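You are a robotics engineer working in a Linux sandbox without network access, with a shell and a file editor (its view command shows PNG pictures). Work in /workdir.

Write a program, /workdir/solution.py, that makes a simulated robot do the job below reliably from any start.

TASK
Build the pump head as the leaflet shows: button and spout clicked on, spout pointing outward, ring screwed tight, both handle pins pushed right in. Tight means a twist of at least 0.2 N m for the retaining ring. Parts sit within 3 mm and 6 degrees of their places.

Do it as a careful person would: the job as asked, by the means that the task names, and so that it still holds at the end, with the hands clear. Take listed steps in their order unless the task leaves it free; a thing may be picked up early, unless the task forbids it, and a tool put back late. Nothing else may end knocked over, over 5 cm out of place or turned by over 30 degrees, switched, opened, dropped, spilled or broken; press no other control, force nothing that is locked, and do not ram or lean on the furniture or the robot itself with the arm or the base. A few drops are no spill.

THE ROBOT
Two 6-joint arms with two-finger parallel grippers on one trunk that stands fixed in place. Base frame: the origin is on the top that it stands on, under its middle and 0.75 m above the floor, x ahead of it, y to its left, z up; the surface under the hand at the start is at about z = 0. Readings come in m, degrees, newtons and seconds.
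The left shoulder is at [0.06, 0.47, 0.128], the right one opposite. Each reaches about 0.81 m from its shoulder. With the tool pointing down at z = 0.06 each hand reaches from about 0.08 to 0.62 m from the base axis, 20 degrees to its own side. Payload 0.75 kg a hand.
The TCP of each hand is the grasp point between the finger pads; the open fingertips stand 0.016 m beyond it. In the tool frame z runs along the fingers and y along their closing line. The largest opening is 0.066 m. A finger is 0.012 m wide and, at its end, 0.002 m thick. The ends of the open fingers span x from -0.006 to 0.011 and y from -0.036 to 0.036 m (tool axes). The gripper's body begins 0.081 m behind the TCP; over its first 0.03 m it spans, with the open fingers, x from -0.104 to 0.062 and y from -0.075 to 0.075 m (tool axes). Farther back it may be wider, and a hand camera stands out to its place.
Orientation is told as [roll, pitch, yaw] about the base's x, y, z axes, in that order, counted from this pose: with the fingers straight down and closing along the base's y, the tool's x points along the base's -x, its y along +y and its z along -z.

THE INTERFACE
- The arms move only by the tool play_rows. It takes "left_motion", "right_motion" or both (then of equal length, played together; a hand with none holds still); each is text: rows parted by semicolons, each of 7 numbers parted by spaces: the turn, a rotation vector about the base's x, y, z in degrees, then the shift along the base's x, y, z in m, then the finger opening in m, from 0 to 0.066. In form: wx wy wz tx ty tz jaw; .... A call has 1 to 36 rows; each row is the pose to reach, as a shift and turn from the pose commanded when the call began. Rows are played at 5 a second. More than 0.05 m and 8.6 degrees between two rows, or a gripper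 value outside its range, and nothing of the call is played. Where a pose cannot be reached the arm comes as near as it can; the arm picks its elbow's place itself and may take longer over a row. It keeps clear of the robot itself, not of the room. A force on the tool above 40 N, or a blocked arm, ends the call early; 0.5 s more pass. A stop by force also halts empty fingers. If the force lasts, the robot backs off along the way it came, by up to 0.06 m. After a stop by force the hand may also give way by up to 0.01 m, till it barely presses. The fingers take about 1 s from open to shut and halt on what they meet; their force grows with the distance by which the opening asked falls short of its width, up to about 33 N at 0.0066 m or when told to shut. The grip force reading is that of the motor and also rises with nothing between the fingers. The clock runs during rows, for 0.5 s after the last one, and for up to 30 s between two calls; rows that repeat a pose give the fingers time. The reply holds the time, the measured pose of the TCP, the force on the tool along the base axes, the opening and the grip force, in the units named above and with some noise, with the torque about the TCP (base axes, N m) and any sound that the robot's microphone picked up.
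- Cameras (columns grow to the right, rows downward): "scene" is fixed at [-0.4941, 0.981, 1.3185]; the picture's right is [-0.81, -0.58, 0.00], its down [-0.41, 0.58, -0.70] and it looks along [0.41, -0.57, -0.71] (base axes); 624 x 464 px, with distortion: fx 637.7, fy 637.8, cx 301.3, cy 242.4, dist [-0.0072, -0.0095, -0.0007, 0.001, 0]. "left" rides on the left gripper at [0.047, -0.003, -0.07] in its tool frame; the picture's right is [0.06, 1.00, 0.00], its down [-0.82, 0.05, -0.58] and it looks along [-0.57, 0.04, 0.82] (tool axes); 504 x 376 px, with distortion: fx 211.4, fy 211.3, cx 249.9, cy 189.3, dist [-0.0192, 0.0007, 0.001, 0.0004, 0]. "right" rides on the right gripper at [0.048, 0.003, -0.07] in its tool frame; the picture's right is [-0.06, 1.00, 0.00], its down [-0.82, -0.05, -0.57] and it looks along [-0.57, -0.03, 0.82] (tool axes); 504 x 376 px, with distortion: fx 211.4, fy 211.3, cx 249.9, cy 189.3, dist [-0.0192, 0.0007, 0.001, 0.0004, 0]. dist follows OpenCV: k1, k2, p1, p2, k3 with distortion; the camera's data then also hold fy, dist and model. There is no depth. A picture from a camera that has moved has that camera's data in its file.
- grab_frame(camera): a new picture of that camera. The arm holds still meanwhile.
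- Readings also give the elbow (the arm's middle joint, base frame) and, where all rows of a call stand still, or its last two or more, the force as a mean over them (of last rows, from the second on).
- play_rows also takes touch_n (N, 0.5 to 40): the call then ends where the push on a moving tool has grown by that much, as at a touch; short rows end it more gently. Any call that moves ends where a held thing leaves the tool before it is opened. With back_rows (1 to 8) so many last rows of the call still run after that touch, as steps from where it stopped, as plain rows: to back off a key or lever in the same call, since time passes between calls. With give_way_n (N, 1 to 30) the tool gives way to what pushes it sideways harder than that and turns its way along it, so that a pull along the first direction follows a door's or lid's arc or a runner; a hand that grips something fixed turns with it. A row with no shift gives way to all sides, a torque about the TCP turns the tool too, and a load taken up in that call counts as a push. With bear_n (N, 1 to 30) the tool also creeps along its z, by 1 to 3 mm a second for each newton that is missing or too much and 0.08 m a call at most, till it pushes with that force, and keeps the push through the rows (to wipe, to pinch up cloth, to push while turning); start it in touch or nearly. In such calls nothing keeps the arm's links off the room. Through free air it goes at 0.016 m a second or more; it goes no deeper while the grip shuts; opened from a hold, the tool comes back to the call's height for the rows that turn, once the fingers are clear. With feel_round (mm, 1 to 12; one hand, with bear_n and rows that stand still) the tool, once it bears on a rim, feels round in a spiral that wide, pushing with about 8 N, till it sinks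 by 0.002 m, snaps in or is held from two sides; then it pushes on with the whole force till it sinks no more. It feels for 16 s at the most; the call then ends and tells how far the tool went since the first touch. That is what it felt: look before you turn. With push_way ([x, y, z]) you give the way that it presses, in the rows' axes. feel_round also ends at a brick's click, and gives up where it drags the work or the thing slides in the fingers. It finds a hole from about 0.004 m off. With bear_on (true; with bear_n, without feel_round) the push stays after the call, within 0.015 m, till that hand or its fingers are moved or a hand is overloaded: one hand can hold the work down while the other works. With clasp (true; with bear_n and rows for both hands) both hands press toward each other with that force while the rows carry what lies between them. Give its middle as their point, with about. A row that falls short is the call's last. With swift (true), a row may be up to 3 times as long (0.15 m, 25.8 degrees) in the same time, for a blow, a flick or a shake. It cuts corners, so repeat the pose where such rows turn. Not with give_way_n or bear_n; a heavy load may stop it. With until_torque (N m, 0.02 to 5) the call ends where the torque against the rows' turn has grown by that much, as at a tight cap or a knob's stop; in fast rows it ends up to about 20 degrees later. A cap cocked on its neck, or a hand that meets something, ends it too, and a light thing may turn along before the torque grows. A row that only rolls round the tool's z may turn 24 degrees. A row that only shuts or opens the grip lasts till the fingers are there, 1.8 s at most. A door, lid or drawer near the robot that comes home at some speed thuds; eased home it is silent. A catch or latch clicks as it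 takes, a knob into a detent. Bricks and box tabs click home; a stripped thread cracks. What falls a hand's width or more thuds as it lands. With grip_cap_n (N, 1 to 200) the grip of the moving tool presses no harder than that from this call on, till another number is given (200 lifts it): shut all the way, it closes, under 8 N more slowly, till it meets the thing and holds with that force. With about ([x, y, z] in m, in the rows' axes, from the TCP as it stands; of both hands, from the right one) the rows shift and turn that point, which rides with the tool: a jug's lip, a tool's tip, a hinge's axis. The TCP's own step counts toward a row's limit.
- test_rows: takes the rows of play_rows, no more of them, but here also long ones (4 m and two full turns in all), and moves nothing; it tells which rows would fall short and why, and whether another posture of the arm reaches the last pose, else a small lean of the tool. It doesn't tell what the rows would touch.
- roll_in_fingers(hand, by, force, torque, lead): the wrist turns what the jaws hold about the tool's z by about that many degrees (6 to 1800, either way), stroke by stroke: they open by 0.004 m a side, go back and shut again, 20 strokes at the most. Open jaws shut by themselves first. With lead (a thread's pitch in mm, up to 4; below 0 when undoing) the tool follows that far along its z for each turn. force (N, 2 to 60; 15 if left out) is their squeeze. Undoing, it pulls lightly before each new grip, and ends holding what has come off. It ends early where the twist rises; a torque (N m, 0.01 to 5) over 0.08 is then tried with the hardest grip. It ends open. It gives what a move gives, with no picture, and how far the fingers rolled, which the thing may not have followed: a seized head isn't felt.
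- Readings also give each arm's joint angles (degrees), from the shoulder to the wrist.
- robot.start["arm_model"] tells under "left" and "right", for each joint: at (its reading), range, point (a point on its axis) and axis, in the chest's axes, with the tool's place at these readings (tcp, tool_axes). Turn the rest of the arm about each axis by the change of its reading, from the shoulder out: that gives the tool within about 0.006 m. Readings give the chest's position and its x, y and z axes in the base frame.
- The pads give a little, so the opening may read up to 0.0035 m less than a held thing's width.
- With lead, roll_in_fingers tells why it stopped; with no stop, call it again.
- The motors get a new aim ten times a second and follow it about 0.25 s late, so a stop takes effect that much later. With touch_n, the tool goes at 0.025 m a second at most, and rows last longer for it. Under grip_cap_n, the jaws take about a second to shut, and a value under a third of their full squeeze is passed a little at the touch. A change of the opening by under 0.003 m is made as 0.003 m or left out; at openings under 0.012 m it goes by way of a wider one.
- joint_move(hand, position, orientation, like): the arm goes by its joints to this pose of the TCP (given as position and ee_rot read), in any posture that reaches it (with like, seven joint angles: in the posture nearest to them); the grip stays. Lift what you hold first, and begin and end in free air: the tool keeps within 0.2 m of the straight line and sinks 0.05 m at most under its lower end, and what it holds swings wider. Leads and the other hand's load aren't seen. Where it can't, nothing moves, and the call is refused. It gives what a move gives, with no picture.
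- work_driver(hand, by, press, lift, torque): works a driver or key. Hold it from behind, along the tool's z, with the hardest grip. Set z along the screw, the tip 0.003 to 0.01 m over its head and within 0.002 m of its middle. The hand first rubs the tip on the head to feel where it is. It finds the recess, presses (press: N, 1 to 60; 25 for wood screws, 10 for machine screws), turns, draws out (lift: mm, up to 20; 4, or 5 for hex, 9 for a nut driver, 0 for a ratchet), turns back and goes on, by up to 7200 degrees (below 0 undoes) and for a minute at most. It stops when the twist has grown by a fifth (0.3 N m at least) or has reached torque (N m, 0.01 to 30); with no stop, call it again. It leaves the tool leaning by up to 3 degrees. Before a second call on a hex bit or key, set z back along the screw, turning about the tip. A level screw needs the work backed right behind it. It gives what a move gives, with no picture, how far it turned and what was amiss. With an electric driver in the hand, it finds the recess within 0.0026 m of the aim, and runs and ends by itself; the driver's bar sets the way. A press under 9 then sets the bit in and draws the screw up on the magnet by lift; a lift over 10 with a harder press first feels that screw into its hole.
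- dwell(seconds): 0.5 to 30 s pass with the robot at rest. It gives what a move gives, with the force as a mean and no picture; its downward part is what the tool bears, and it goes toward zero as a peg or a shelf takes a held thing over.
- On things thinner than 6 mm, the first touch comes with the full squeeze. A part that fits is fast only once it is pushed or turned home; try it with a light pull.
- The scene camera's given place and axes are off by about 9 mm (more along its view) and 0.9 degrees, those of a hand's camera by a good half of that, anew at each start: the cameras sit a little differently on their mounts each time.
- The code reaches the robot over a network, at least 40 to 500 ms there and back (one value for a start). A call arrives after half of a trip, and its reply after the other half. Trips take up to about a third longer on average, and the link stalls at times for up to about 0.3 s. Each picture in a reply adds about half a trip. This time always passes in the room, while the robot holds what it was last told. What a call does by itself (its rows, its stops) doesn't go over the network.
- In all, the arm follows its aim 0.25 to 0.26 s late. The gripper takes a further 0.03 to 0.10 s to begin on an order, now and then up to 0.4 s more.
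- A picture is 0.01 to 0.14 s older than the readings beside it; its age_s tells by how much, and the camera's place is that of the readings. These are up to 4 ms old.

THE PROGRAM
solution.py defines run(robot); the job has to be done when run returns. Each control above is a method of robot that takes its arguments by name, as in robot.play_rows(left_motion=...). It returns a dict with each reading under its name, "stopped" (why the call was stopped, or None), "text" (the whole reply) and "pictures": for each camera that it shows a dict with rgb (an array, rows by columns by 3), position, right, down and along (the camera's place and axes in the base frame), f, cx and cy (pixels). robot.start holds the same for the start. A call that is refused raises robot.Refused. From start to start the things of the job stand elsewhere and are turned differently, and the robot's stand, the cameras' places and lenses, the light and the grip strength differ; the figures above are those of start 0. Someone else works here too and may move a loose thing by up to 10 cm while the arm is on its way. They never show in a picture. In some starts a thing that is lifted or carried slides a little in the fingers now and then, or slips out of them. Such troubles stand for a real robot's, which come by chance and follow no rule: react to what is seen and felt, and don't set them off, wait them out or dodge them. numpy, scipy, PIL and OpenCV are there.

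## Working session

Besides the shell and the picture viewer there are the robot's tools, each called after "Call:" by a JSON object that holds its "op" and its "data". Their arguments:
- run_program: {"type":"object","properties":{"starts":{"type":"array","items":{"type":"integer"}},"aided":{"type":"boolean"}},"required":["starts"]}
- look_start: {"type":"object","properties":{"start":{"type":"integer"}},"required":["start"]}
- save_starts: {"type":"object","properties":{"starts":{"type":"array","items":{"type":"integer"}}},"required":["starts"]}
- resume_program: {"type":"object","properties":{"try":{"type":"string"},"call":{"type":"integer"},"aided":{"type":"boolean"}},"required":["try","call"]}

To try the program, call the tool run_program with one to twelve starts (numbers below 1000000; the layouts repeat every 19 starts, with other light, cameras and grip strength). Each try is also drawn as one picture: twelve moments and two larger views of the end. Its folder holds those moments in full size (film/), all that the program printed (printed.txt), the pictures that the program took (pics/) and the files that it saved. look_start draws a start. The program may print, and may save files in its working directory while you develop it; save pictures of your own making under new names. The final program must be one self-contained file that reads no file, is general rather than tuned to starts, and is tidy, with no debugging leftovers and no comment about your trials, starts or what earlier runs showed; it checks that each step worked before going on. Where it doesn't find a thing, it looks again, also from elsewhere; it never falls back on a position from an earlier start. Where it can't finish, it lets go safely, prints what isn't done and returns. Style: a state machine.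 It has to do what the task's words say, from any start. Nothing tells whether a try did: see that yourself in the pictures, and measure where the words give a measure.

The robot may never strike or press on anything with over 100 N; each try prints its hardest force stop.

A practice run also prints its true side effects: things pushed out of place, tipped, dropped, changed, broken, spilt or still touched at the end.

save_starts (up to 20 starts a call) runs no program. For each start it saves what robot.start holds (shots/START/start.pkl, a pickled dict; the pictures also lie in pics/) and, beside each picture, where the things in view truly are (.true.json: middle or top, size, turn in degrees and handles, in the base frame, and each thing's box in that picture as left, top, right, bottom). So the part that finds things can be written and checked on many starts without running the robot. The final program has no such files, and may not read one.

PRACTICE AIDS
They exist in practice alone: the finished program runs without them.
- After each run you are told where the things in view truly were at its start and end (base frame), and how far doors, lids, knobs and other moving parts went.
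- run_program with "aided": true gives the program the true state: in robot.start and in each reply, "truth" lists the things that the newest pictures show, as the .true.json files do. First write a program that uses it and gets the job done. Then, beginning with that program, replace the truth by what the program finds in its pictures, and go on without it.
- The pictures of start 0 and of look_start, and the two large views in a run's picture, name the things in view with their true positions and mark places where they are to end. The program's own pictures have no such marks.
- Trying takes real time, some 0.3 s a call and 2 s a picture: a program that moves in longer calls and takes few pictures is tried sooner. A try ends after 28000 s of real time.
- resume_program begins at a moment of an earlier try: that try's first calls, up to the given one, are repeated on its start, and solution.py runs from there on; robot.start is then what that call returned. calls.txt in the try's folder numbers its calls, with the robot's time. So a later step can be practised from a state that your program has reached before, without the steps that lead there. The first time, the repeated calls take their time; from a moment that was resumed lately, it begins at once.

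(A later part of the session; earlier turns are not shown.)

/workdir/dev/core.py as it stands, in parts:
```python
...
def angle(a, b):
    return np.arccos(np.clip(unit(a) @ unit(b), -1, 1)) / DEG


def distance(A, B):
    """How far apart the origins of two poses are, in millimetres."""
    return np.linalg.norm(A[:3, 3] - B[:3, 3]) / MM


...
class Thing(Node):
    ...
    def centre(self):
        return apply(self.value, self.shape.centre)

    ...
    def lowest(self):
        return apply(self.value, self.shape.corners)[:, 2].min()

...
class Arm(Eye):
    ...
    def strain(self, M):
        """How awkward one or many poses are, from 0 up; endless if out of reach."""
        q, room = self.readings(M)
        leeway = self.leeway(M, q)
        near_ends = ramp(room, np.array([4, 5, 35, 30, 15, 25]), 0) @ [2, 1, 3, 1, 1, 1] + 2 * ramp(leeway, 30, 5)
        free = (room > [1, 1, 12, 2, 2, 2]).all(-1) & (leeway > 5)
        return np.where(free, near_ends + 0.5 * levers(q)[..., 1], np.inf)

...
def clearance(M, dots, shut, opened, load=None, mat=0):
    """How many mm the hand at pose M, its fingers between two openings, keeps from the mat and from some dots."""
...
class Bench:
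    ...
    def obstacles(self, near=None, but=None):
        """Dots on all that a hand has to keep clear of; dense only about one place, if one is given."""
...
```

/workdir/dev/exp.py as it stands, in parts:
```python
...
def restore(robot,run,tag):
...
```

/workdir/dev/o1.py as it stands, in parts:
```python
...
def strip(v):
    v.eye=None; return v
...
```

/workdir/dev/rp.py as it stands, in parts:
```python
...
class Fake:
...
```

```bash
cd /workdir; cat src/55_search.py
```

```text
# ------------------------------------------------------------------------------------ finding the parts

SOLID = 0.15                                                 # the weight of a thing's area against its edges
LAYERS = (4 + 8 * np.arange(7)) * MM
UPSIDE_DOWN, ON_SIDE = turn(EX, 180), turn(EY, 90)
RESTS = {                                                    # the ways in which each part can lie
    'tray': [np.eye(4)], 'housing': [np.eye(4)], 'handle': [np.eye(4)],
    'bellows': [np.eye(4), ON_SIDE, turn(EY, 156)], 'ring': [np.eye(4), UPSIDE_DOWN],
    'button': [np.eye(4), UPSIDE_DOWN], 'valve': [np.eye(4), UPSIDE_DOWN, turn(EY, 73), turn(EY, 99)],
    'pin': [ON_SIDE, turn(EY, 80), UPSIDE_DOWN], 'spring': [np.eye(4), ON_SIDE],
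    'spout': [np.eye(4), turn(EX, 90), turn(EX, -90), turn(EY, 174)],
}
CRADLES = {                                                  # where the tray is shaped to hold a part
    'pin': [shift(36, y, 16) @ turn(EX, 90) for y in (-46.5, 28.5)], 'valve': [shift(-35, -75, 9)],
    'spout': [shift(-12, 65, 10.5) @ turn(EZ, 180)], 'spring': [shift(-35, -10, 8)],
}
MIDDLE = np.array([0.27, 0, 0])                              # where both hands work with ease
ROBOT = [(0, 0, 0.05), (0.045, 0.47, 0.105), (0.045, -0.47, 0.105)]   # its three feet: x, y, radius
ROUND = {'valve', 'spring', 'bellows', 'button', 'ring', 'pin'}
CLICKING = {'button', 'spout'}


class Thing(Node):
    """The tray or a part, where it was last seen."""

    def __init__(self, kind, M=np.eye(4), shape=None, handled=False):
        super().__init__(M)
        self.kind, self.shape, self.score = kind, shape or SHAPES[kind], 0.0
        self.lost, self.searches, self.misses = True, 0, 0
        self.unfit = kind in CLICKING                        # known not to be home, whatever the pictures show
        self.mirages = []                                    # the places at which it was sought in vain
        self.last_seen, self.handled = MIDDLE, handled       # where it last surely was; whether a hand was at it

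    def centre(self):
        return apply(self.value, self.shape.centre)

    def dots(self):
        return apply(self.value, self.shape.dots)

    def among(self, places):
        return any(np.linalg.norm(place - self.centre()) < 0.012 for place in places)

    def spun(self, degrees):
        """Its pose if it were turned about the upright through its middle."""
        middle = self.value[:3, 3] if self.kind == 'housing' else self.centre()
        return pose(p=middle) @ turn(EZ, degrees) @ pose(p=-middle) @ self.value

    def lowest(self):
        return apply(self.value, self.shape.corners)[:, 2].min()

    def clearness(self):
        """How well its outline can show; that of a spring which has fallen over is mostly gaps."""
        return 0.65 if self.kind == 'spring' and self.handled and abs(self.value[2, 2]) < 0.7 else 1

    def resting(self, loose=10, sinking=0.7):
        """The tie that keeps it near where it is, and level on the mat if it stands there on a flat side."""
        level = pose(exp_turn(np.cross(self.value[:3, 2], EZ) * np.sign(self.value[2, 2]))) @ self.value
        level[:3, 3] = self.value[:3, 3]
        if abs(self.value[2, 2]) < 0.99 or self.kind == 'spout' or self.kind == 'handle' and self.handled:
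            return tie(self, self.value.copy(), [loose, loose, 4, 8, 8, 15])
        on_mat = self.lowest() < (15 if self.shape.radius > 0.04 else 4) * MM
        level[2, 3] -= apply(level, self.shape.corners)[:, 2].min() * on_mat
        return tie(self, level, [loose, loose, sinking if on_mat else 4, 0.4, 0.4, 15])


def laid(shape, M):
    """The pose in which a shape, turned as by M, lies on the mat at the origin."""
    return pose(p=-apply(M, shape.centre) * [1, 1, 0] - apply(M, shape.corners)[:, 2].min() * EZ) @ M


def cells(points):
    """The rows and columns of the plan's cells under some points."""
    index = np.round((points[..., :2] - PLAN[0, 0]) / CELL).astype(int)
    return tuple(np.moveaxis(np.clip(index, 0, np.array(PLAN.shape[:2]) - 1), -1, 0))


def disc(radius):
    return cv2.getStructuringElement(cv2.MORPH_ELLIPSE, (2 * int(radius / CELL) + 1,) * 2)


def footprint(thing):
    """1 in the plan's cells under a thing, else 0."""
    outline = cv2.convexHull(np.stack(cells(apply(thing.value, thing.shape.corners))[::-1], 1).astype(np.int32))
    return cv2.fillConvexPoly(np.zeros(PLAN.shape[:2], np.uint8), outline, 1)


def layers(views, paints, known, heights=LAYERS):
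    """How well each cell of each layer suits each of the paints, by all views in which no known thing hides it."""
    total = np.zeros((len(heights),) + PLAN.shape[:2] + (len(paints) + 1,), np.float32)
    for view in views:
        C = inverse(view.camera.value)
        hiding = [t.shape.triangles(C @ t.value)[(t.shape.paint == PAINTS.index('white')) | (t.kind != 'tray')]
                  for t in known]
        weight = view.beside(np.vstack([view.covers] + hiding)) * ramp(view.steepness(), 0.45, 1) ** 2
        image = np.dstack([view.paints()[..., paints] * weight[..., None], 255 * weight])
        for layer, height in zip(total, heights):
            layer += view.plan(image, height)
    return (total[..., :-1] + 3) / (total[..., -1:] + 10)


def open_ground(views, known):
    """1 in the cells that are not under the robot, the leaflet or anything else large and unknown."""
    blocked = (layers(views, [PAINTS.index('green')], [], [0])[0, ..., 0] < 0.5).astype(np.uint8)
    for thing in known:
        blocked &= 1 - footprint(thing)
    blocked = cv2.morphologyEx(blocked, cv2.MORPH_OPEN, np.ones((61, 61), np.uint8))
    for x, y, radius in ROBOT:
        blocked[np.hypot(*(PLAN - [x, y]).T).T < radius] = 1
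    return 1 - blocked


def guesses(kind, views, known, allowed):
    """For each way to lie, the poses at which a part's paints best fill its shape and end at its outline."""
    shape = SHAPES[kind]
    paints, paint = np.unique(shape.paint[shape.dot_face], return_inverse=True)
    volume = layers(views, paints, known)
    steps = np.array(volume.strides) // volume.itemsize
    likely = (volume[..., np.bincount(paint).argmax()] > 0.35).any(0).astype(np.uint8)
    places = cv2.dilate(likely, disc(0.04 if kind in ('handle', 'ring', 'spout') else 0.01)) & allowed
    stride = 4 if kind == 'tray' else 2 if shape.radius > 0.02 else 1
    rows, columns = np.array(np.nonzero(places[::stride, ::stride])) * stride
    raised = sum((footprint(t)[rows, columns] for t in known if t.kind == 'tray'), 0 * rows)
    spots = np.c_[PLAN[rows, columns], raised * 8 * MM]
    flat = np.c_[raised, rows, columns] @ steps[:3]
    for rest in RESTS[kind] if len(rows) else []:
        spins, poses, scores = 1 if kind in ROUND and abs(rest[2, 2]) > 0.99 else 24, [], []
        for yaw in np.arange(spins) * 360 / spins:
            M = laid(shape, turn(EZ, yaw) @ rest)
            inner = apply(M, shape.dots)
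            halo = inner + 9 * MM * unit(shape.normals[shape.dot_face] @ M[:3, :3].T * [1, 1, 0])
            clear = shape.few[cKDTree(inner[:, :2]).query(halo[shape.few, :2])[0] > 7 * MM]
            filled = []
            for points, k in ((inner, shape.few), (halo, clear)):
                layer = np.abs(points[k, 2:] - LAYERS[:-1]).argmin(1)
                offsets = np.c_[layer, np.round(points[k, :2] / CELL).astype(int), paint[k]] @ steps
                filled.append(volume.take(flat[:, None] + offsets, mode='clip').mean(1))
            poses.append(M)
            scores.append(filled[0] - 0.8 * filled[1])
        scores, yaws = np.array(scores), np.arange(spins) * 360 / spins
        for _ in range(6 if spins == 1 or shape.radius > 0.04 else 14):
            i, j = np.unravel_index(scores.argmax(), scores.shape)
            yield scores[i, j], pose(p=spots[j]) @ poses[i]
            alike = abs((yaws - yaws[i] + 180) % 360 - 180) < 25
            scores[np.ix_(alike, np.linalg.norm(spots - spots[j], axis=1) < 0.6 * shape.radius)] = -1


def relief(known):
    """The height of the known things over each of the plan's cells."""
    heights, dots = np.zeros(PLAN.shape[:2], np.float32), np.vstack([t.dots() for t in known])
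    np.maximum.at(heights, cells(dots), dots[:, 2])
    return cv2.morphologyEx(heights, cv2.MORPH_CLOSE, np.ones((3, 3)))


def perches(sought, views, known, most=120):
    """Poses at any tilt, near where a part was lost, in which it best fills what the views show of its paints."""
    shape, heights, reach = sought.shape, (np.arange(-20, 45) + 0.5) * 2 * CELL, 30
    paints, paint = np.unique(shape.paint[shape.dot_face], return_inverse=True)
    rows, columns = (np.clip(c + 2 * np.arange(-50, 51), 0, n - 1) for c, n in zip(cells(sought.last_seen), PLAN.shape))
    volume = np.zeros((len(heights), len(rows), len(columns), len(paints)), np.float32)
    for k in np.flatnonzero((heights > 0) & (heights < 0.1)):
        layer = sum(layers(views, paints, hiding, heights[k:k + 1])[0][rows][:, columns] for hiding in (known, []))
        volume[k] = layer - 0.8 * cv2.blur(layer, (25, 25)).reshape(layer.shape)
    volume[heights[:, None, None] < cv2.erode(relief(known), np.ones((5, 5)))[rows][:, columns]] = -1
    volume, found = np.moveaxis(volume, -1, 0).copy(), []
    for k, spin in itertools.product(range(180), [0] if sought.kind in ROUND else range(0, 360, 15)):
        M = turn(EZ, 137.5 * k) @ turn(EY, np.arccos(1 - k / 90) / DEG) @ turn(EZ, spin) @ pose(p=-shape.centre)
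        if M[2, 2] > {'handle': -0.02, 'spring': 0, 'bellows': -0.6}.get(sought.kind, -1):     # alike both ways up
            steps = np.round(apply(M, shape.dots[shape.few[::2]]) / (2 * CELL)).astype(int) + 20
            filling = sum(volume[p, z:z + 21, x:x + 2 * reach + 1, y:y + 2 * reach + 1]
                          for p, (x, y, z) in zip(paint[shape.few[::2]], steps))
            z, x, y = np.unravel_index(filling.argmax(), filling.shape)
            found.append((-filling.max(), pose(p=[*PLAN[rows[x + 20], columns[y + 20]], heights[z + 20]]) @ M))
    return [M for _, M in sorted(found, key=first)[:most]]


def find(sought, views, known, allowed, hints=()):
    """The likeliest place of a thing, tried against the pictures' edges; None if there is none.

    Hints are further poses to try, each with a liking for it."""
    kind = sought.kind
    free = allowed * np.prod([1 - footprint(t) for t in known if t.kind not in ('tray', 'handle')], 0, np.uint8)
    tidy = not sought.handled                                # then it lies the usual way up, and likely in its cradle
    trials = [(0.2 * filling - 0.08 * (tidy and kind != 'spout' and abs(M[2, 2] - RESTS[kind][0][2, 2]) > 0.3), M)
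              for filling, M in guesses(kind, views, known, free)]
    trials += [(0.15, tray.value @ M) for tray in known if tidy and tray.kind == 'tray' for M in CRADLES.get(kind, [])]
    trials += hints
    tried, fitted, twins = [], [], [t.centre() for t in known if t.kind == kind]
    for liking, M in trials:
        thing = Thing(kind, M, sought.shape, sought.handled)
        sights = sights_of(thing, views, known)
        if sights and not thing.among(twins):
            shifts = grid((6, 1.5), (6, 1.5), (3 * (kind in ('pin', 'spout')), 3)) * MM
            tried.append((slide(sights, [M], shifts) + liking, liking, sights))
    for _, liking, sights in sorted(tried, key=lambda t: -t[0])[:6]:
        thing = sights[0].node
        tilt, low = angle(thing.value[:3, 2], EZ), thing.lowest() * (thing.lowest() > 14 * MM)
        slide(sights, [thing.spun(a) for a in range(-16, 17, 4)], grid((6, 1.5), (6, 1.5), (0, 1)) * MM)
        adjust(sights, [thing.resting()], (5, 3, 2))
        unlike = ramp(np.mean(paint_marks(sights) + [0]), 0.45, 0.2)
        thing.score = mean_score(sights) / thing.clearness() - 0.15 * thing.among(sought.mirages) - 0.25 * unlike
        risen, tipped = abs(thing.lowest() - low - 5 * MM) / MM, abs(angle(thing.value[:3, 2], EZ) - tilt)
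        fitted.append((thing.score + liking - 0.3 * ramp(risen, 6.5, 12) - 0.3 * ramp(tipped, 12, 22), thing))
    return max(fitted, key=first)[1] if fitted else None


def fixed(node):
    return Node(node.value, free=False)


def sights_of(thing, views, others, most=4):
    """The sights of a thing in the nearest views that show it, followed by those of what may cover it there."""
    def seen(view):
        uv = view.project(apply(inverse(view.camera.value), thing.dots()[thing.shape.few]))
        return sample(view.free, uv[None]).mean() / np.linalg.norm(view.camera.value[:3, 3] - thing.centre())

    views = sorted((view for view in views if seen(view) > 1), key=lambda view: -seen(view))[:most]
    near = [t for t in others if t is not thing and np.linalg.norm(t.centre() - thing.centre()) < 0.1 + t.shape.radius]
    return [Sight(view, t.shape, t, weight=float(t is thing), camera=fixed(view.camera))
            for t in [thing] + near for view in views]


def slide(sights, poses, shifts, riders=(), blur=1.5):
    """Puts the first sight's node at the pose and shift that the pictures support best; returns that support.

    Other nodes may ride along with the shift."""
    node, best = sights[0].node, (-np.inf, None, None)
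    for node.value in poses:
        support, count = np.zeros(len(shifts)), 10
        for sight, others in covering(sights):
            way = (sight.node in [node, *riders]) - (sight.camera in riders)
            if way:
                M, moves = sight.pose(), way * shifts @ sight.camera.value[:3, :3]
                directions, dots, k = sight.trace(others, spacing=4), sight.upper_dots(others, 60), sight.clear
                if sight.trust[k].sum():
                    edges = apply(M, sight.points[k]), directions[k] @ M[:3, :3].T
                    support += sight.view.support(*edges, moves, blur) @ sight.trust[k]
                    count += sight.trust[k].sum()
                    if len(dots):
                        support += SOLID * sight.trust[k].sum() * (sight.view.solid(dots + moves[:, None]).mean(1) - 1)
        best = max(best, (support.max() / count, node.value, pose(p=shifts[support.argmax()])), key=first)
    node.value = best[1]
    for moved in [node, *riders]:
        moved.value = best[2] @ moved.value
    return best[0]


def orient(sights):
    """Turns the pump about its axis till its edges fit best.

    It tries the turns in which the tops of all that juts out of it lie least on bare mat, and their opposites."""
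    pump, scores, fits = sights[0].node, np.zeros(120), []
    shape, poses = pump.shape, [pump.value @ turn(EZ, 3 * k) for k in range(120)]
    dots = shape.dots[(shape.normals[shape.dot_face, 2] > 0.5) & (np.hypot(*shape.dots[:, :2].T) > 57 * MM)]
    for sight, others in covering(sights):
        for k, M in enumerate(inverse(sight.camera.value) @ poses):
            points = apply(M, dots)
            seen = sight.view.shows(points, [shape.triangles(M), *others])
            scores[k] += (sight.view.solid(points[None])[0] - 0.4) @ seen
    for _ in range(2):
        k = scores.argmax()
        for pump.value in poses[k % 60::60]:
            slide(sights, [pump.spun(a) for a in (0, -4, 4)], grid((3, 1), (3, 1), (0, 1)) * MM)
            adjust(sights, [pump.resting(sinking=3)])
            fits.append((mean_score(sights), pump.value))
        scores[(np.arange(120) - k + 5) % 60 <= 10] = -np.inf
    pump.value = max(fits, key=first)[1]


def bundle(views, things, reaches):
    """Fits the things, the cameras and the joints' errors to all views at once."""
    sights = []
    for view, thing in itertools.product(views, things):
        centre = apply(inverse(view.camera.value), thing.centre())
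        if np.linalg.norm(centre) < 0.45 and angle(centre, EZ) < 62:
            sights.append(Sight(view, thing.shape, thing))
    eyes = dict.fromkeys(view.eye for view in views)
    ties = [view.eye.hold(view, [0.7, 0.7, 0.7, 0.12, 0.12, 0.12]) for view in views]
    ties += [eye.usual_errors() for eye in eyes] + [thing.resting(30) for thing in things]
    ties += [tie(eye.mount, eye.fingers_mount, [0.3, 0.3, 0.5, 0.25, 0.25, 0.25]) for eye in eyes]
    adjust(sights, ties, reaches)
```

View /workdir/runs/053_start152/lost0087_valve.png

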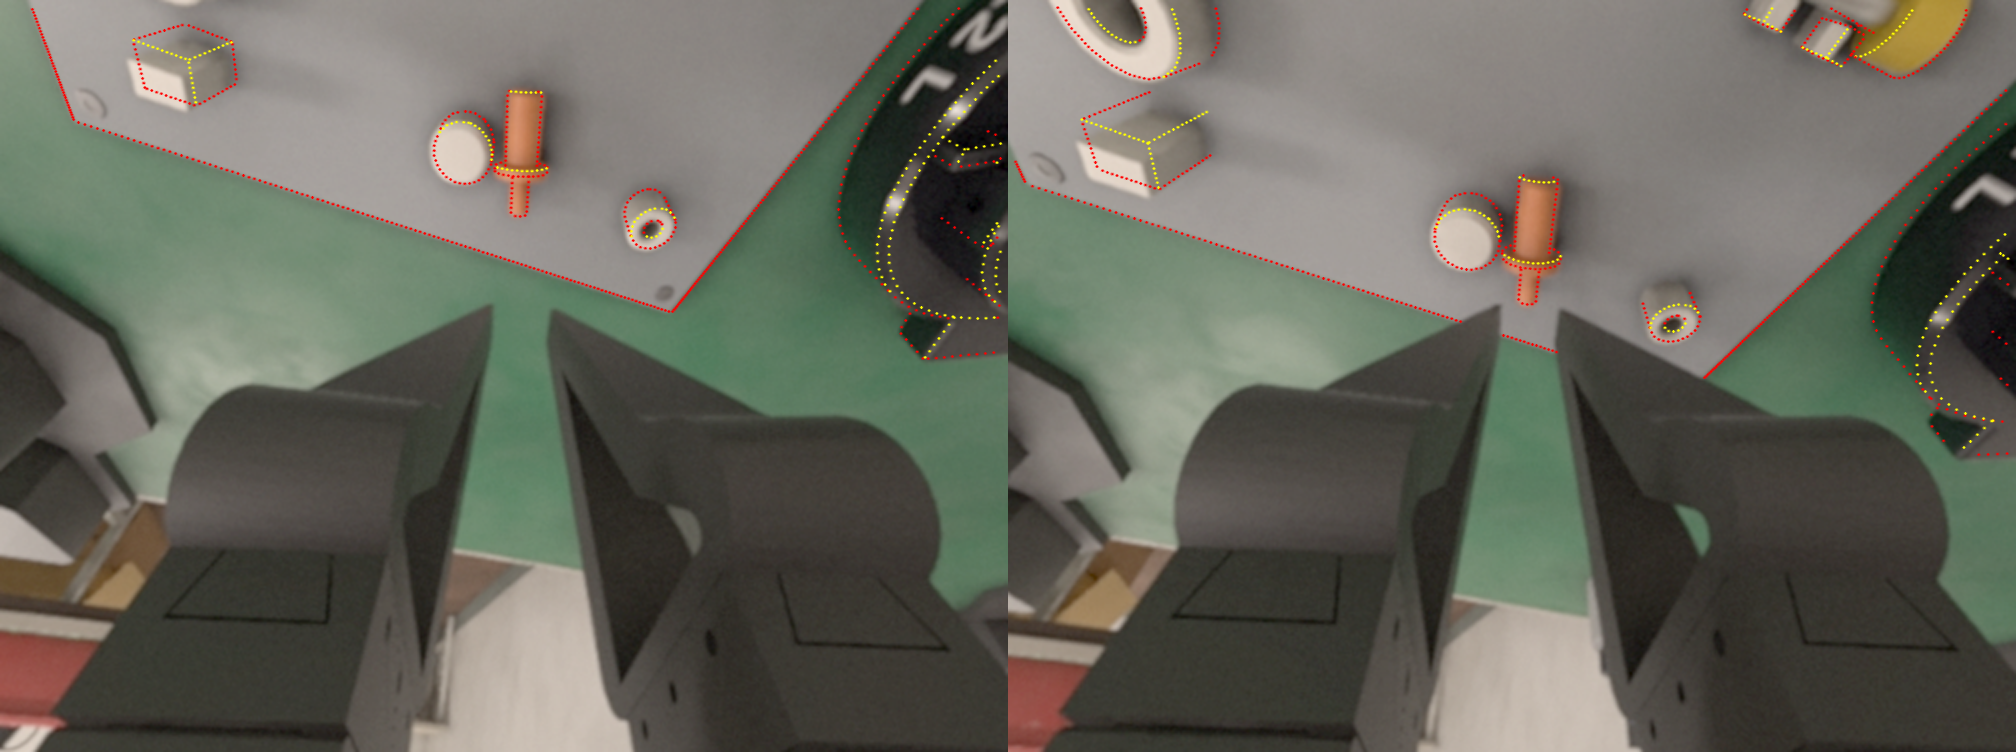

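```bash
cd /workdir/dev; export OMP_NUM_THREADS=1 OPENBLAS_NUM_THREADS=1 PYTHONPATH=.:$PYTHONPATH; cat > g2.py <<'E'
"why no grip: g2.py RUN TAG"
from rp import *
job=restore(Fake(),*sys.argv[1:3]); t=job.part
print(t.centre()/MM,t.value[:3,:3].round(2),'pump',job.pump.centre()/MM,distance(t.value,job.pump.value),'lowest',t.lowest()/MM)
dots=job.obstacles(t.centre(),t); own=job.pump.dots()
for arm in job.arms:
  for fam in SHIFTING[t.kind]+FITTING[t.kind]:
    for g in fam:
      M=t.value@g.tool; lean=angle(M[:3,2],-EZ)
      if lean<70:
        print(arm.name,(g.site[:3,3]/MM).round(),g.width,'lean %.0f'%lean,M[:3,2].round(2),'strain %.1f %.1f'%(arm.strain(M),arm.strain(M@APPROACH)),'room all %.1f pump %.1f scenery %.1f'%tuple(clearance(M,d,g.width,g.wide,mat=t.lowest()/MM) for d in (dots,own,job.scenery)))
E
python3 g2.py 053_start159 508_relay; cat ../src/60_kinematics.py; python3 fq.py 053_start159 498 508 - 1 >/dev/null 2>&1; ls ../runs/053_start159/pics | tail -3
```

```text
[  64.62 -136.66   16.09] [[-0.01  1.   -0.06]
 [ 1.    0.   -0.08]
 [-0.08 -0.06 -1.  ]] pump [171.47 -61.13  39.24] 146.18649827623386 lowest -0.1995119660572267
left [0. 0. 4.] 9.4 lean 16 [-0.06  0.27 -0.96] strain inf inf room all 25.6 pump 25.6 scenery 25.6
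left [0. 0. 4.] 9.4 lean 25 [-0.06 -0.41 -0.91] strain inf inf room all -19.8 pump 7.9 scenery -19.8
left [0. 0. 4.] 9.4 lean 41 [-0.05  0.65 -0.76] strain inf inf room all 24.7 pump 24.7 scenery 24.7
left [0. 0. 4.] 9.4 lean 49 [-0.04 -0.76 -0.65] strain inf inf room all -42.6 pump -13.6 scenery -42.6
left [0. 0. 4.] 9.4 lean 49 [-0.04 -0.76 -0.65] strain inf inf room all -24.2 pump -3.0 scenery -24.2
left [0. 0. 4.] 9.4 lean 41 [-0.05  0.65 -0.76] strain inf inf room all 24.0 pump 24.0 scenery 24.0
left [0. 0. 4.] 9.4 lean 25 [-0.06 -0.41 -0.91] strain inf inf room all 0.5 pump 7.9 scenery 0.5
left [0. 0. 4.] 9.4 lean 16 [-0.06  0.27 -0.96] strain inf inf room all 25.3 pump 25.3 scenery 25.3
left [0. 0. 4.] 9.4 lean 6 [-0.06 -0.08 -1.  ] strain inf inf room all 26.2 pump 26.2 scenery 26.2
left [0. 0. 4.] 9.4 lean 6 [-0.06 -0.08 -1.  ] strain inf inf room all 14.2 pump 26.3 scenery 14.2
right [0. 0. 4.] 9.4 lean 16 [-0.06  0.27 -0.96] strain inf inf room all 25.6 pump 25.6 scenery 25.6
right [0. 0. 4.] 9.4 lean 25 [-0.06 -0.41 -0.91] strain inf inf room all -19.8 pump 7.9 scenery -19.8
right [0. 0. 4.] 9.4 lean 41 [-0.05  0.65 -0.76] strain inf inf room all 24.7 pump 24.7 scenery 24.7
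right [0. 0. 4.] 9.4 lean 49 [-0.04 -0.76 -0.65] strain inf inf room all -42.6 pump -13.6 scenery -42.6
right [0. 0. 4.] 9.4 lean 49 [-0.04 -0.76 -0.65] strain inf inf room all -24.2 pump -3.0 scenery -24.2
right [0. 0. 4.] 9.4 lean 41 [-0.05  0.65 -0.76] strain inf inf room all 24.0 pump 24.0 scenery 24.0
right [0. 0. 4.] 9.4 lean 25 [-0.06 -0.41 -0.91] strain inf inf room all 0.5 pump 7.9 scenery 0.5
right [0. 0. 4.] 9.4 lean 16 [-0.06  0.27 -0.96] strain inf inf room all 25.3 pump 25.3 scenery 25.3
right [0. 0. 4.] 9.4 lean 6 [-0.06 -0.08 -1.  ] strain inf inf room all 26.2 pump 26.2 scenery 26.2
right [0. 0. 4.] 9.4 lean 6 [-0.06 -0.08 -1.  ] strain inf inf room all 14.2 pump 26.3 scenery 14.2
# ----------------------------------------------------------------------------------------- kinematics

SIDES = {'left': 1, 'right': -1}
SHOULDER = np.array([0.06, 0.47, 0.128])
UPPER_ARM, UPPER_BEND, FOREARM, HAND = 0.3059, 11.23 * DEG, 0.3, 0.1997
LOWEST = np.array([-60, -60, 20, -100, 12, -168]) * DEG
HIGHEST = np.array([75.3, 66, 160, 100, 122, 168]) * DEG     # the first joint is held up by the robot's body
DOWN = pose(np.diag([-1.0, 1.0, -1.0]))


def about_y(a):
    c, s = np.cos(a), np.sin(a)
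    return np.array([[c, 0, s], [0, 1, 0], [-s, 0, c]])


def about_z(a):
    c, s = np.cos(a), np.sin(a)
    return np.array([[c, -s, 0], [s, c, 0], [0, 0, 1]])


def forward(side, q):
    """The tool's pose at the joint angles q."""
    swing = about_z(-side * q[0])
    fore = swing @ about_y(q[1] + q[2])
    R = fore @ about_z(-side * q[3]) @ about_y(q[4]) @ about_z(-side * q[5])
    elbow = SHOULDER * [1, side, 1] + UPPER_ARM * swing @ about_y(q[1] + UPPER_BEND)[:, 2]
    return pose(R, elbow + FOREARM * fore[:, 2] + HAND * R[:, 2])


def backward(side, M):
    """The joint angles for one or many tool poses, the elbow up and the wrist bent down; NaN if out of reach."""
    x, y, z = (M[..., :3, 3] - HAND * M[..., :3, 2] - SHOULDER * [1, side, 1]).T
    cos = (x * x + y * y + z * z - UPPER_ARM ** 2 - FOREARM ** 2) / (2 * UPPER_ARM * FOREARM)
    swing, bend = np.arctan2(y, x), np.arccos(np.where(abs(cos) < 1, cos, np.nan))
    lift = np.arctan2(np.hypot(x, y), z) - np.arctan2(FOREARM * np.sin(bend), UPPER_ARM + FOREARM * cos)
    s, c, S, C = np.sin(swing), np.cos(swing), np.sin(lift + bend), np.cos(lift + bend)
    W = np.einsum('ij...,...jk->ik...', [[c * C, s * C, -S], [-s, c, 0 * s], [c * S, s * S, C]], M[..., :3, :3])
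    return np.array([-side * swing, lift - UPPER_BEND, bend + UPPER_BEND, -side * np.arctan2(W[1, 2], W[0, 2]),
                     np.arccos(np.clip(W[2, 2], -1, 1)), -side * np.arctan2(W[2, 1], -W[2, 0])]).T


def levers(q):
    """How hard gravity loads the shoulder, the elbow, the forearm's roll and the wrist; 1 is about the most."""
    q = q.T
    upper, fore = np.sin(q[1] + UPPER_BEND), q[1] + q[2]
    hand = np.sin(fore) * np.cos(q[4]) + np.cos(fore) * np.sin(q[4]) * np.cos(q[3])
    elbow = 0.8 * np.sin(fore) + 0.2 * hand
    roll = -np.sin(fore) * np.sin(q[4]) * np.sin(q[3])
    wrist = np.sin(fore) * np.cos(q[4]) * np.cos(q[3]) + np.cos(fore) * np.sin(q[4])
    return np.array([0 * roll, 0.6 * upper + 0.45 * elbow, elbow, roll, wrist, 0 * roll]).T


def overhang(q):
    """How far aside from the robot's middle the back of the upper arm stands."""
    return SHOULDER[1] + (0.025 - 0.3 * np.sin(q[..., 1])) * np.sin(q[..., 0]) + 0.045 * np.cos(q[..., 0])


def polar(side, swing, reach, height, twist=0, lean=0):
    """A tool pose told from the shoulder: swung toward the middle, leaning outward, twisted about itself."""
    outward = pose(p=SHOULDER * [1, side, 0]) @ turn(EZ, -side * swing) @ shift(reach, 0, height)
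    return outward @ turn(EY, -lean) @ turn(EZ, side * twist) @ DOWN


def jacobian(side, q, point=np.eye(4)):
    """How a pose that rides with the tool moves with each joint."""
    M = forward(side, q) @ point
    return np.array([gap(forward(side, q + step) @ point, M) / 1e-6 for step in np.eye(6) * 1e-6]).T
884_right.png
887_right.json
887_right.png
```

```bash
cd /workdir/dev; export OMP_NUM_THREADS=1 OPENBLAS_NUM_THREADS=1 PYTHONPATH=.:$PYTHONPATH; cat > st5.py <<'E'
"fit scores by kind: lowest accepted, and all refused"
import glob,re,collections,numpy as np,sys
ok=collections.defaultdict(list); bad=[]
for f in sorted(sum((glob.glob(f'/workdir/runs/{r}_*/log.txt') for r in sys.argv[1:]),[])):
    for l in open(f):
        m=re.match(r'\s+(fit|measure) (!! the \w+ is not where it was )?(\w+) .*?sc \[([^]]*)\] paint ([\d.]+)(.*)',l)
        if m and m[4].strip():
            sc=np.array(m[4].split(),float); e=(round(sc.mean(),2),round(sc.min(),2),float(m[5]),f.split('/')[-2][::1],m[1])
            (bad.append((m[3],*e,m[6][:90])) if m[2] else ok[m[3]].append(e))
for k,v in ok.items(): print(k,len(v),'paint5%%=%.2f'%np.percentile([e[2] for e in v],5),[tuple(map(str,e[:3]))+(e[3][-3:],) for e in sorted(v)[:4]])
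for b in bad: print(*b)
E
python3 st5.py 049 050 052 053; grep -h -B7 "^recover: the right arm" ../runs/053_start15[47]/log.txt | cut -c1-170
```

```text
valve 132 paint5%=0.78 [('0.38', '0.38', '0.84', '152'), ('0.47', '0.47', '0.73', '151'), ('0.49', '0.38', '0.9', '153'), ('0.5', '0.5', '0.85', '113')]
housing 1872 paint5%=0.69 [('0.27', '0.27', '0.83', '151'), ('0.29', '0.27', '0.94', '151'), ('0.29', '0.29', '0.84', '151'), ('0.3', '0.25', '0.89', '151')]
spring 127 paint5%=0.81 [('0.37', '0.35', '0.76', '155'), ('0.4', '0.4', '0.64', '155'), ('0.42', '0.38', '0.77', '155'), ('0.42', '0.42', '0.68', '155')]
bellows 136 paint5%=0.85 [('0.38', '0.33', '0.84', '142'), ('0.43', '0.43', '0.89', '142'), ('0.54', '0.49', '0.97', '142'), ('0.57', '0.52', '0.9', '100')]
button 135 paint5%=0.74 [('0.44', '0.37', '0.89', 't97'), ('0.45', '0.45', '0.87', '107'), ('0.48', '0.41', '0.91', '156'), ('0.48', '0.46', '0.86', '128')]
ring 123 paint5%=0.83 [('0.4', '0.4', '0.78', '154'), ('0.46', '0.45', '0.84', '154'), ('0.52', '0.47', '0.93', '156'), ('0.55', '0.54', '0.83', '132')]
spout 144 paint5%=0.61 [('0.33', '0.28', '0.82', '142'), ('0.35', '0.35', '0.75', '107'), ('0.35', '0.35', '0.85', '142'), ('0.36', '0.3', '0.76', '159')]
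handle 126 paint5%=0.75 [('0.4', '0.31', '0.8', '111'), ('0.44', '0.31', '0.8', '142'), ('0.46', '0.44', '0.85', '156'), ('0.47', '0.29', '0.86', '113')]
pin 313 paint5%=0.75 [('0.38', '0.27', '0.87', '142'), ('0.39', '0.38', '0.93', '108'), ('0.4', '0.26', '0.8', '156'), ('0.4', '0.38', '0.97', '127')]
ring 0.04 0.04 0.06 049_start100 fit  at [ 286. -250.    9.] yaw 2 true (297 -175 10 y-111 t0)
handle 0.04 0.04 0.09 049_start97 fit  at [ 332. -170.    8.] yaw -175 true (366 -221 8 y-87 t0)
handle 0.03 0.03 0.0 050_start115 fit  at [ 382. -135.    7.] yaw -3 true (461 -97 8 y86 t0)
handle 0.38 0.01 0.5 050_start121 fit  at [ 415. -296.    7.] yaw -4 true (354 -301 8 y84 t0)
bellows 0.07 0.07 0.21 050_start128 fit  at [104. -76.  23.] yaw 0 true (162 -91 23 y-14 t0)
bellows 0.05 0.05 0.1 052_start127 fit  at [ 340. -501.   24.] yaw -9 true (276 -498 23 y-12 t0)
housing 0.09 0.09 0.32 052_start140 fit  at [  97. -155.   27.] yaw 21 true (22 -162 27 y111 t0)
housing 0.05 0.05 0.63 052_start142 fit  at [177. -57.  26.] yaw 97 true (211 -12 27 y-172 t0)
spring 0.02 0.02 0.0 052_start148 fit  at [ 76. 149.  17.] yaw 13 true (144 220 17 y-106 t0)
valve 0.37 0.35 0.86 053_start152 fit  at [253. 206.  13.] yaw -171 true (249 207 16 y120 t99)
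spring 0.02 0.02 0.0 053_start155 fit  at [370. 210.  16.] yaw -119 true (411 246 12 y-27 t90)
button 0.03 0.03 0.0 053_start155 fit  at [ 90. -80.   9.] yaw -4 true (25 -124 9 y-76 t0)
bellows 0.04 0.04 0.0 053_start158 fit  at [280. -26.  24.] yaw 9 true (255 50 23 y118 t0)
    fit ring sc [0.85] paint 0.95 at [ 310. -349.    9.] yaw 13 true (301 -355 10 y133 t0)
    fit ring sc [0.65 0.78] paint 0.87 at [ 311. -349.    9.] yaw 13 true (301 -355 10 y133 t0)
    take right ring w 59.7 z [-0.15 -0.08 -0.99] held [ 0.1  0.1 -0.7  0.  -0.  -0. ]
== 292 t None fetch ['ring']
== 292 t None insert ['ring']
insert: the ring is not where it was
== 297 t 531.0 recover ['ring']
recover: the right arm cannot reach there
--
    fit handle sc [0.68] paint 0.95 at [ 333. -170.    8.] yaw -175 true (326 -176 8 y-87 t0)
    fit handle sc [0.68 0.61] paint 0.94 at [ 333. -170.    8.] yaw -176 true (326 -176 8 y-87 t0)
    take right handle w 11.4 z [ 0.01  0.   -1.  ] held [-0.7 -0.   0.8  0.  -0.3  0.2]
== 613 t None fetch ['handle']
== 613 t None insert ['handle']
insert: the handle is not where it was
== 617 t 1133.8 recover ['handle']
recover: the right arm cannot reach there
--
    take left spout w 8.7 z [-0.16  0.02 -0.99] held [ 0.5  0.  -0.1  0.7 -0.1  0. ]
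== 449 t None fetch ['spout']
    take right spout w 16.8 z [-0.23  0.71 -0.67] held [ 0.3  0.   0.8 -0.1  0.2 -0.7]
== 469 t None fetch ['spout']
== 469 t None insert ['spout']
insert: the spout is not where it was
== 476 t 928.8 recover ['spout']
recover: the right arm cannot reach there
```

```bash
cd /workdir; cat src/70_arm.py
```

```text
# ------------------------------------------------------------------------------------------- the arms

OPEN = 66
STIFFNESS = np.array([165, 265, 280, 52, 120, 20])            # N m for each radian that a joint is held back
JOINT_SETS = [3, 4, 5], [0, 3, 4, 5], [0, 2, 3, 4, 5], [0, 1, 3, 4, 5], [0, 1, 2, 3, 4, 5]   # the finest first


class Trouble(Exception):
    """A step did not go as it should."""


class Lost(Trouble):
    """A thing is not where it was thought to be."""

    def __init__(self, thing):
        super().__init__(f'the {thing.kind} is not where it was')
        thing.lost = True


class Arm(Eye):
    """A soft arm. Its joints rest below their aim and stick, so each aim has to lead its joint."""

    def __init__(self, robot, name):
        super().__init__(name, robot.start)
        self.robot, self.other = robot, None
        self.load = self.grip = None                         # the thing in the hand and the grip on it
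        self.taken = self.held = None                        # the grip's site in the tool's frame: last sure, and now
        self.asked, self.aim, self.clicks = OPEN, None, 0
        self.way_out = None                                  # while the hand is in a tight place: the pose to leave by
        self.walls = 0.66, 0.6                               # how far ahead and aside the arm may stand out
        self.read(robot.start)

    def read(self, reply):
        self.q = backward(self.side, read_pose(reply, self.name))
        self.opening = reply[self.name + '_gripper_width'] / MM
        self.torque, self.squeeze = np.array(reply[self.name + '_torque']), reply[self.name + '_grip_force']

    def pose(self):
        return self.tool(self.q)

    def point(self):
        """The load's pose in the tool's frame."""
        return self.held @ inverse(self.grip.site)

    def dots(self):
        """Dots on the hand and its load."""
        dots = apply(self.pose(), hand_dots(round(self.opening)))
        return np.vstack([dots, apply(self.pose() @ self.point(), self.load.shape.dots[::5])]) if self.load else dots

    def load_box(self):
        """The box round the load in the tool's frame, in millimetres."""
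        if self.load:
            corners = apply(self.point(), self.load.shape.corners) / MM
            return np.array([corners.min(0), corners.max(0)])

    def look(self, correction=None):
        """A new view, from where the joints put the camera; a correction of that place may be known."""
        view = self.view(self.robot.grab_frame(camera=self.name)['pictures'][self.name], self.q, self.opening)
        if correction:
            view.camera.value = correction.value @ view.camera.value
        beside = hand(round(self.other.opening)).triangles(inverse(view.camera.value) @ self.other.pose())
        view.cover(np.vstack([view.covers, beside]))
        return view

    def hand_sights(self, view, camera):
        """The sights of this hand, which rides with its camera, in a view of the other hand."""
        def slim_part(points, contour):
            return contour & (points[:, 2] > -45 * MM)
        tool = inverse(self.mount.value)
        return [Sight(view, shape, camera, tool @ shift(y=side * self.opening / 2), choose=slim_part, most=MOST / 2)
                for side, shape in FINGERS.items()] + [Sight(view, HAND_BODY, camera, tool, weight=0)]

    # ---- reach

    def readings(self, M):
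        """The joint readings at which the tool truly stands at one or many poses, and their room in degrees."""
        q = backward(self.side, M)
        q = 2 * q - self.true_joints(q)
        return q, np.minimum(q - LOWEST, HIGHEST - q) / DEG

    def joints(self, M):
        q, room = self.readings(M)
        return np.clip(q, LOWEST, HIGHEST) if (room > -1.5).all() else None

    def leeway(self, M, q):
        """How many mm the hand's body and the upper arm keep from the walls, at one or many poses and their joints."""
        ahead, aside = (row @ [-0.013, 0, -0.144, 1] + abs(row[..., :3]) @ [0.091, 0.075, 0.086]
                        for row in (M[..., 0, :], self.side * M[..., 1, :]))
        return np.minimum(self.walls[0] - ahead, self.walls[1] - np.maximum(aside, overhang(q))) / MM

    def strain(self, M):
        """How awkward one or many poses are, from 0 up; endless if out of reach."""
        q, room = self.readings(M)
        leeway = self.leeway(M, q)
        near_ends = ramp(room, np.array([4, 5, 35, 30, 15, 25]), 0) @ [2, 1, 3, 1, 1, 1] + 2 * ramp(leeway, 30, 5)
        free = (room > [1, 1, 12, 2, 2, 2]).all(-1) & (leeway > 5)
        return np.where(free, near_ends + 0.5 * levers(q)[..., 1], np.inf)

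    def raised(self, M, height):
        """The joint readings for the pose M, lifted till fingers and load are above a height.

        If need be, it is leant, or moved away from the shoulder."""
        ends = np.vstack([TIP_Z * EZ, *([box_corners(self.load_box())] if self.load else [])])
        lowest = apply(M, ends * MM)[:, 2].min()
        outward = unit((M[:3, 3] - SHOULDER * [1, self.side, 1]) * [1, 1, 0])
        for out, lean in itertools.product((0, 0.025, 0.05, 0.08), (0, 8, 16, 25, 35)):
            N = nudge(M, np.r_[EZ * max(0, height * MM - lowest) + outward * out, np.cross(outward, EZ) * lean * DEG])
            q = self.joints(N)
            if q is not None and self.leeway(N, q) > 5:
                return q

    # ---- orders

    def lead(self, q, way):
        """How far the aim has to lie from q to move each joint one way (-1 or 1), or to leave it at rest (0)."""
        load = levers(q)
        sag = np.array([0, 0.16, 0, 0, 0, 0]) + load * [0, 1.7, 0.47, 0.31, 0.16, 0]
        stick = np.array([0.13, 0.47, 0.38, 0.13, 0.2, 0.14]) + abs(load) * [0, 0.94, 0, 0, 0, 0]
        return (way * stick - sag) * DEG

    def home(self, q):
        """Goes to some joint readings by an absolute order, after which the aim is known exactly."""
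        aim = q + self.lead(q, 0)
        M = forward(self.side, aim)
        angles = Rotation.from_matrix(M[:3, :3] @ DOWN[:3, :3]).as_euler('xyz', degrees=True)
        self.note(self.robot.joint_move(hand=self.name, position=M[:3, 3].tolist(), orientation=angles.tolist()), aim)

    def rows(self, aims):
        start = forward(self.side, self.aim)
        steps = [gap(forward(self.side, q), start) for q in aims]
        return ';'.join('%.4f %.4f %.4f %.6f %.6f %.6f %.4f' % (*d[3:] / DEG, *d[:3], self.asked * MM) for d in steps)

    def play(self, aims, opening=None, others=None, **options):
        """Sends the aims as rows of one call, with the other arm's if there are any."""
        self.asked = self.asked if opening is None else min(opening, OPEN)
        orders = {self: aims, self.other: others} if others else {self: aims}
        reply = self.robot.play_rows(**{arm.name + '_motion': arm.rows(a) for arm, a in orders.items()}, **options)
        self.other.read(reply)
        for arm, a in orders.items():
            arm.note(reply, a[-1])
        self.clicks += len(re.findall('snap|click', reply['text']))
        if self.load and ('left the tool' in str(reply['stopped']) or self.opening < 0.4 * self.grip.width):
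            raise Lost(self.drop())
        if reply['stopped']:
            raise Trouble(f"the {self.name} arm was stopped: {reply['stopped']}")

    def note(self, reply, aim):
        self.read(reply)
        if reply['stopped']:
            self.aim = self.q.copy()
        elif re.search('out of reach|f[ae]ll short', reply['text']):
            self.aim = self.q + self.lead(self.q, 0)
        else:
            self.aim = np.array(aim)

    def drop(self):
        """Notes that the load has left the grip, and where; returns it. It may still be between the fingers."""
        thing, self.load, self.way_out = self.load, None, self.pose() @ shift(z=-30)
        thing.value = self.pose() @ self.point()
        thing.last_seen = thing.centre()
        return thing

    # ---- moves

    def step(self, change, rows=1):
        """Moves the joints by a small change and leaves them at rest."""
        q, way = self.q, ways(change)
        aims = [q + change * k / rows + self.lead(q, way) for k in [*range(rows + 1), rows, rows]]
        self.play(aims + [q + change + self.lead(q, 0)])

    def settle(self, goal, tolerance, point=np.eye(4), tries=8):
        """Steps till a pose that rides with the tool is at the goal, within a tolerance along the goal's axes."""
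        scale = np.kron(np.eye(2), goal[:3, :3].T) / (UNITS * tolerance)[:, None]
        extra = np.zeros(6)
        for _ in range(tries):
            miss = scale @ gap(goal, self.pose() @ point)
            if abs(miss).max() < 1:
                return
            slopes = scale @ jacobian(self.side, self.true_joints(self.q), point)
            for joints in JOINT_SETS:
                change = np.zeros(6)
                change[joints] = np.linalg.lstsq(slopes[:, joints], miss, rcond=None)[0]
                if abs(miss - slopes @ change).max() < 0.75:
                    break
            if abs(change).max() > 5 * DEG:
                self.line(goal @ inverse(point), speed=5)
                continue
            before = self.q
            self.step(change + extra * ways(change), 1 + int(abs(change).max() / (2 * DEG)))
            stuck = (change != 0) & (abs(self.q - before) < 0.04 * DEG)
            extra = np.where(stuck, np.minimum(extra + 0.07 * DEG, 0.3 * DEG), 0)

    def follow(self, path, opening=None, **options):
        """Plays a path of joint readings and leaves the joints at rest."""
        path = np.array([self.q, *path])
        way = ways(np.diff(path, axis=0))
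        aims = [q + self.lead(q, w) for q, w in zip([*path, path[-1], path[-1]], [way[0], *way, way[-1], 0])]
        for part in np.array_split(aims, (len(aims) + 13) // 14):
            self.play(part, opening, **options)

    def swing(self, *corners, opening=None):
        """Goes through some joint readings, from each to the next on the shortest way of the joints."""
        self.follow(joint_path([self.q, *corners]), opening, swift=True)

    def line(self, M, opening=None, speed=15):
        """Goes to the pose M on a straight line, by up to speed mm a row."""
        start = self.pose()
        d = gap(M, start)
        rows = int(1.3 * max(np.linalg.norm(d[:3]) / MM / speed, np.linalg.norm(d[3:]) / DEG / 5)) + 1
        path, room = self.readings(np.array([nudge(start, d * f) for f in eased(rows)]))
        if not (room > np.minimum(-0.8, room[0] - 0.3)).all():
            raise Trouble(f'the {self.name} arm cannot reach there')
        self.follow(path, opening)

    def leave(self):
        """Goes straight out of a tight place."""
        M, self.way_out = self.way_out, None
        self.line(M, speed=8)

    def pushing(self, force, point):
        """Aims that build up a force (N, base axes) at a pose that rides with the tool, and keep it a while."""
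        q, slopes = self.q, jacobian(self.side, self.true_joints(self.q), point)
        way = ways(np.linalg.solve(slopes, np.r_[unit(force) * 2 * MM, 0, 0, 0]))
        return [q + self.lead(q, way) + slopes[:3].T @ force / STIFFNESS * min(1, k / 5) for k in range(8)]

    def easing(self):
        """Aims that take all push off the tool."""
        return list(np.linspace(self.aim, self.q + self.lead(self.q, 0), 4)[1:])

    def fingers(self, opening):
        """Moves the fingers alone."""
        self.play([self.aim] * 3, opening)


def ways(change):
    return np.clip(change / (0.02 * DEG), -1, 1)


def joint_path(corners):
    """The rows of joint readings on a way through some corners, slower at each of them."""
    path = []
    for a, b in zip(corners, corners[1:]):
        turned = np.abs(b - a) / DEG
        if turned.max() > 0.01:
            rows = int(max(turned @ [0.21, 0.21, 0.17, 0.08, 0.08, 0], turned.sum() / 11)) + 2
            path += [a + (b - a) * f for f in eased(rows)]
    return path or corners[-1:]


def eased(n):
    """n fractions of a way, with a soft start and a soft end."""
    t = np.arange(1, n + 1) / n
    return t - 0.6 * np.sin(2 * np.pi * t) / (2 * np.pi)
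```

```bash
cd /workdir/dev; export OMP_NUM_THREADS=1 OPENBLAS_NUM_THREADS=1 PYTHONPATH=.:$PYTHONPATH; python3 st5.py 037 038 039 040 042 043 044 045 046 047 048 | awk '$2>0.15 || NR<10' | cut -c1-200 | head -70
```

```text
valve 200 paint5%=0.78 [('0.42', '0.42', '0.85', 't60'), ('0.44', '0.43', '0.82', 't60'), ('0.5', '0.45', '0.9', 't60'), ('0.51', '0.49', '0.88', 't19')]
housing 2555 paint5%=0.68 [('0.27', '0.21', '0.87', 't47'), ('0.28', '0.25', '0.64', 't51'), ('0.28', '0.25', '0.69', 't54'), ('0.28', '0.26', '0.64', 't51')]
spring 201 paint5%=0.70 [('0.38', '0.31', '0.58', 't41'), ('0.39', '0.39', '0.55', 't60'), ('0.4', '0.37', '0.68', 't61'), ('0.42', '0.37', '0.71', 't62')]
bellows 233 paint5%=0.83 [('0.37', '0.37', '0.87', 't54'), ('0.43', '0.43', '0.97', 't52'), ('0.45', '0.34', '0.74', 't66'), ('0.46', '0.46', '0.77', 't41')]
button 254 paint5%=0.54 [('0.44', '0.38', '0.86', 't91'), ('0.45', '0.24', '0.85', 't74'), ('0.46', '0.44', '0.6', 't61'), ('0.47', '0.47', '0.83', 't22')]
ring 175 paint5%=0.83 [('0.41', '0.4', '0.93', 't57'), ('0.47', '0.43', '0.95', 't61'), ('0.47', '0.47', '0.93', 't57'), ('0.48', '0.31', '0.89', 't61')]
spout 243 paint5%=0.59 [('0.31', '0.28', '0.69', 't47'), ('0.32', '0.29', '0.62', 't26'), ('0.32', '0.32', '0.53', '112'), ('0.32', '0.32', '0.7', 't26')]
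handle 182 paint5%=0.71 [('0.4', '0.35', '0.84', 't56'), ('0.44', '0.31', '0.87', 't90'), ('0.44', '0.44', '0.84', 't61'), ('0.45', '0.45', '0.76', 't56')]
pin 392 paint5%=0.73 [('0.34', '0.0', '0.72', 't62'), ('0.38', '0.14', '0.71', 't91'), ('0.41', '0.41', '0.97', 't69'), ('0.42', '0.29', '0.86', 't58')]
spring 0.37 0.37 0.65 038_start40 fit  at [332.  55.  53.] yaw -145 true (327 45 48 y-153 t0)
bellows 0.62 0.62 0.14 038_start41 fit  at [230.  39.  39.] yaw 61 true (135 250 23 y-128 t90)
bellows 0.28 0.28 0.97 038_start41 fit  at [180. 193.  34.] yaw 7 true (135 250 23 y-128 t90)
spring 0.24 0.24 0.95 038_start42 fit  at [304. 223.  27.] yaw 0 true (171 6 11 y-72 t90)
spring 0.33 0.33 0.9 038_start42 fit  at [367. 576.  17.] yaw 1 true (171 6 11 y-72 t90)
spring 0.3 0.3 0.71 038_start42 fit  at [375. 589.  14.] yaw -176 true (171 6 11 y-72 t90)
spring 0.35 0.35 0.69 038_start42 fit  at [378. 675.  11.] yaw -77 true (171 6 11 y-72 t90)
bellows 0.51 0.51 0.13 038_start43 fit  at [286.  26.  39.] yaw -177 true (493 74 24 y116 t90)
bellows 0.45 0.3 0.22 038_start43 measure  true (493 74 24 y116 t90) | (292 25 27 y-88 t0)
bellows 0.5 0.5 0.16 038_start43 fit  at [289.  27.  37.] yaw -175 true (493 74 24 y116 t90)
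bellows 0.51 0.51 0.17 038_start43 fit  at [288.  27.  37.] yaw -176 true (493 74 24 y116 t90)
bellows 0.48 0.35 0.22 038_start43 measure  true (493 74 24 y116 t90) | (292 25 27 y-88 t0)
bellows 0.2 0.2 0.01 038_start47 fit  at [  13. -112.   23.] yaw 0 true (65 -87 23 y-138 t0)
spout 0.37 0.18 0.67 038_start47 measure  true (312 -73 37 y67 t0) | (237 -35 27 y62 t0)
housing 0.2 0.12 0.91 038_start47 fit  at [234. -31.  28.] yaw -27 true (237 -35 27 y62 t0)
spout 0.26 0.26 0.67 038_start48 fit  at [430. 211.   5.] yaw 52 true (425 220 16 y-40 t174)
spring 0.32 0.32 0.67 039_start50 fit  at [381. -14.  10.] yaw 161 true (370 -11 17 y-12 t180)
housing 0.24 0.03 0.56 039_start51 fit  at [  91. -155.   27.] yaw 46 true (122 -70 27 y136 t0)
bellows 0.34 0.19 0.94 039_start52 fit  at [497.  70.  22.] yaw 91 true (504 74 33 y-144 t43)
bellows 0.2 0.2 0.95 039_start52 fit  at [507.  77.  25.] yaw -41 true (504 74 33 y-144 t43)
bellows 0.64 0.64 0.21 039_start52 fit  at [305.  34.  39.] yaw -35 true (504 74 33 y-144 t43)
ring 0.26 0.26 0.79 039_start53 fit  at [331.  27.  64.] yaw -128 true (333 15 71 y-55 t34)
bellows 0.32 0.32 0.97 039_start54 fit  at [279. 144.  33.] yaw 3 true (194 35 77 y8 t0)
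bellows 0.26 0.12 0.89 039_start54 fit  at [288. 318.  27.] yaw -161 true (194 35 77 y8 t0)
bellows 0.18 0.18 0.33 039_start54 fit  at [364. 584.  25.] yaw -146 true (194 35 77 y8 t0)
spring 0.3 0.22 0.68 040_start60 fit  at [346. -64.   7.] yaw 29 true (345 -63 11 y91 t90)
spout 0.32 0.09 0.65 040_start61 measure  true (319 55 37 y114 t0) | (241 23 27 y112 t0)
spout 0.3 0.3 0.86 040_start61 fit  at [187. 143.  30.] yaw -30 true (179 146 37 y57 t0)
housing 0.23 0.02 0.51 040_start64 fit  at [  97. -156.   29.] yaw 21 true (135 -84 27 y112 t0)
handle 0.32 0.32 0.85 040_start67 fit  at [210. 117.  14.] yaw 29 true (212 125 12 y119 t6)
handle 0.29 0.29 0.7 040_start67 fit  at [227. 121.   8.] yaw 118 true (212 125 12 y119 t6)
pin 0.35 0.35 0.34 040_start68 fit  at [306.  90.  59.] yaw -125 true (85 363 6 y-80 t90) (316 221 16 y93 t91)
pin 0.32 0.32 0.31 040_start68 fit  at [305.  90.  60.] yaw -124 true (85 363 6 y-80 t90) (316 221 16 y93 t91)
pin 0.16 0.16 0.02 040_start68 fit  at [283. 147.  55.] yaw -163 true (85 363 6 y-80 t90) (316 221 16 y93 t91)
bellows 0.42 0.01 0.51 043_start80 fit  at [ 193. -280.   24.] yaw 1 true (219 -205 23 y105 t0)
spout 0.23 0.23 0.4 043_start84 fit  at [199. 302.  21.] yaw -178 true (182 279 15 y151 t90)
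spout 0.39 0.39 0.0 044_start112 fit  at [232. 111.  65.] yaw -110 true (238 342 15 y-32 t90)
spout 0.22 0.16 0.46 044_start112 fit  at [238. 102.  69.] yaw -81 true (238 342 15 y-32 t90)
ring 0.38 0.21 0.91 044_start91 measure  true (337 27 62 y-61 t0) | (337 27 27 y-40 t0)
```

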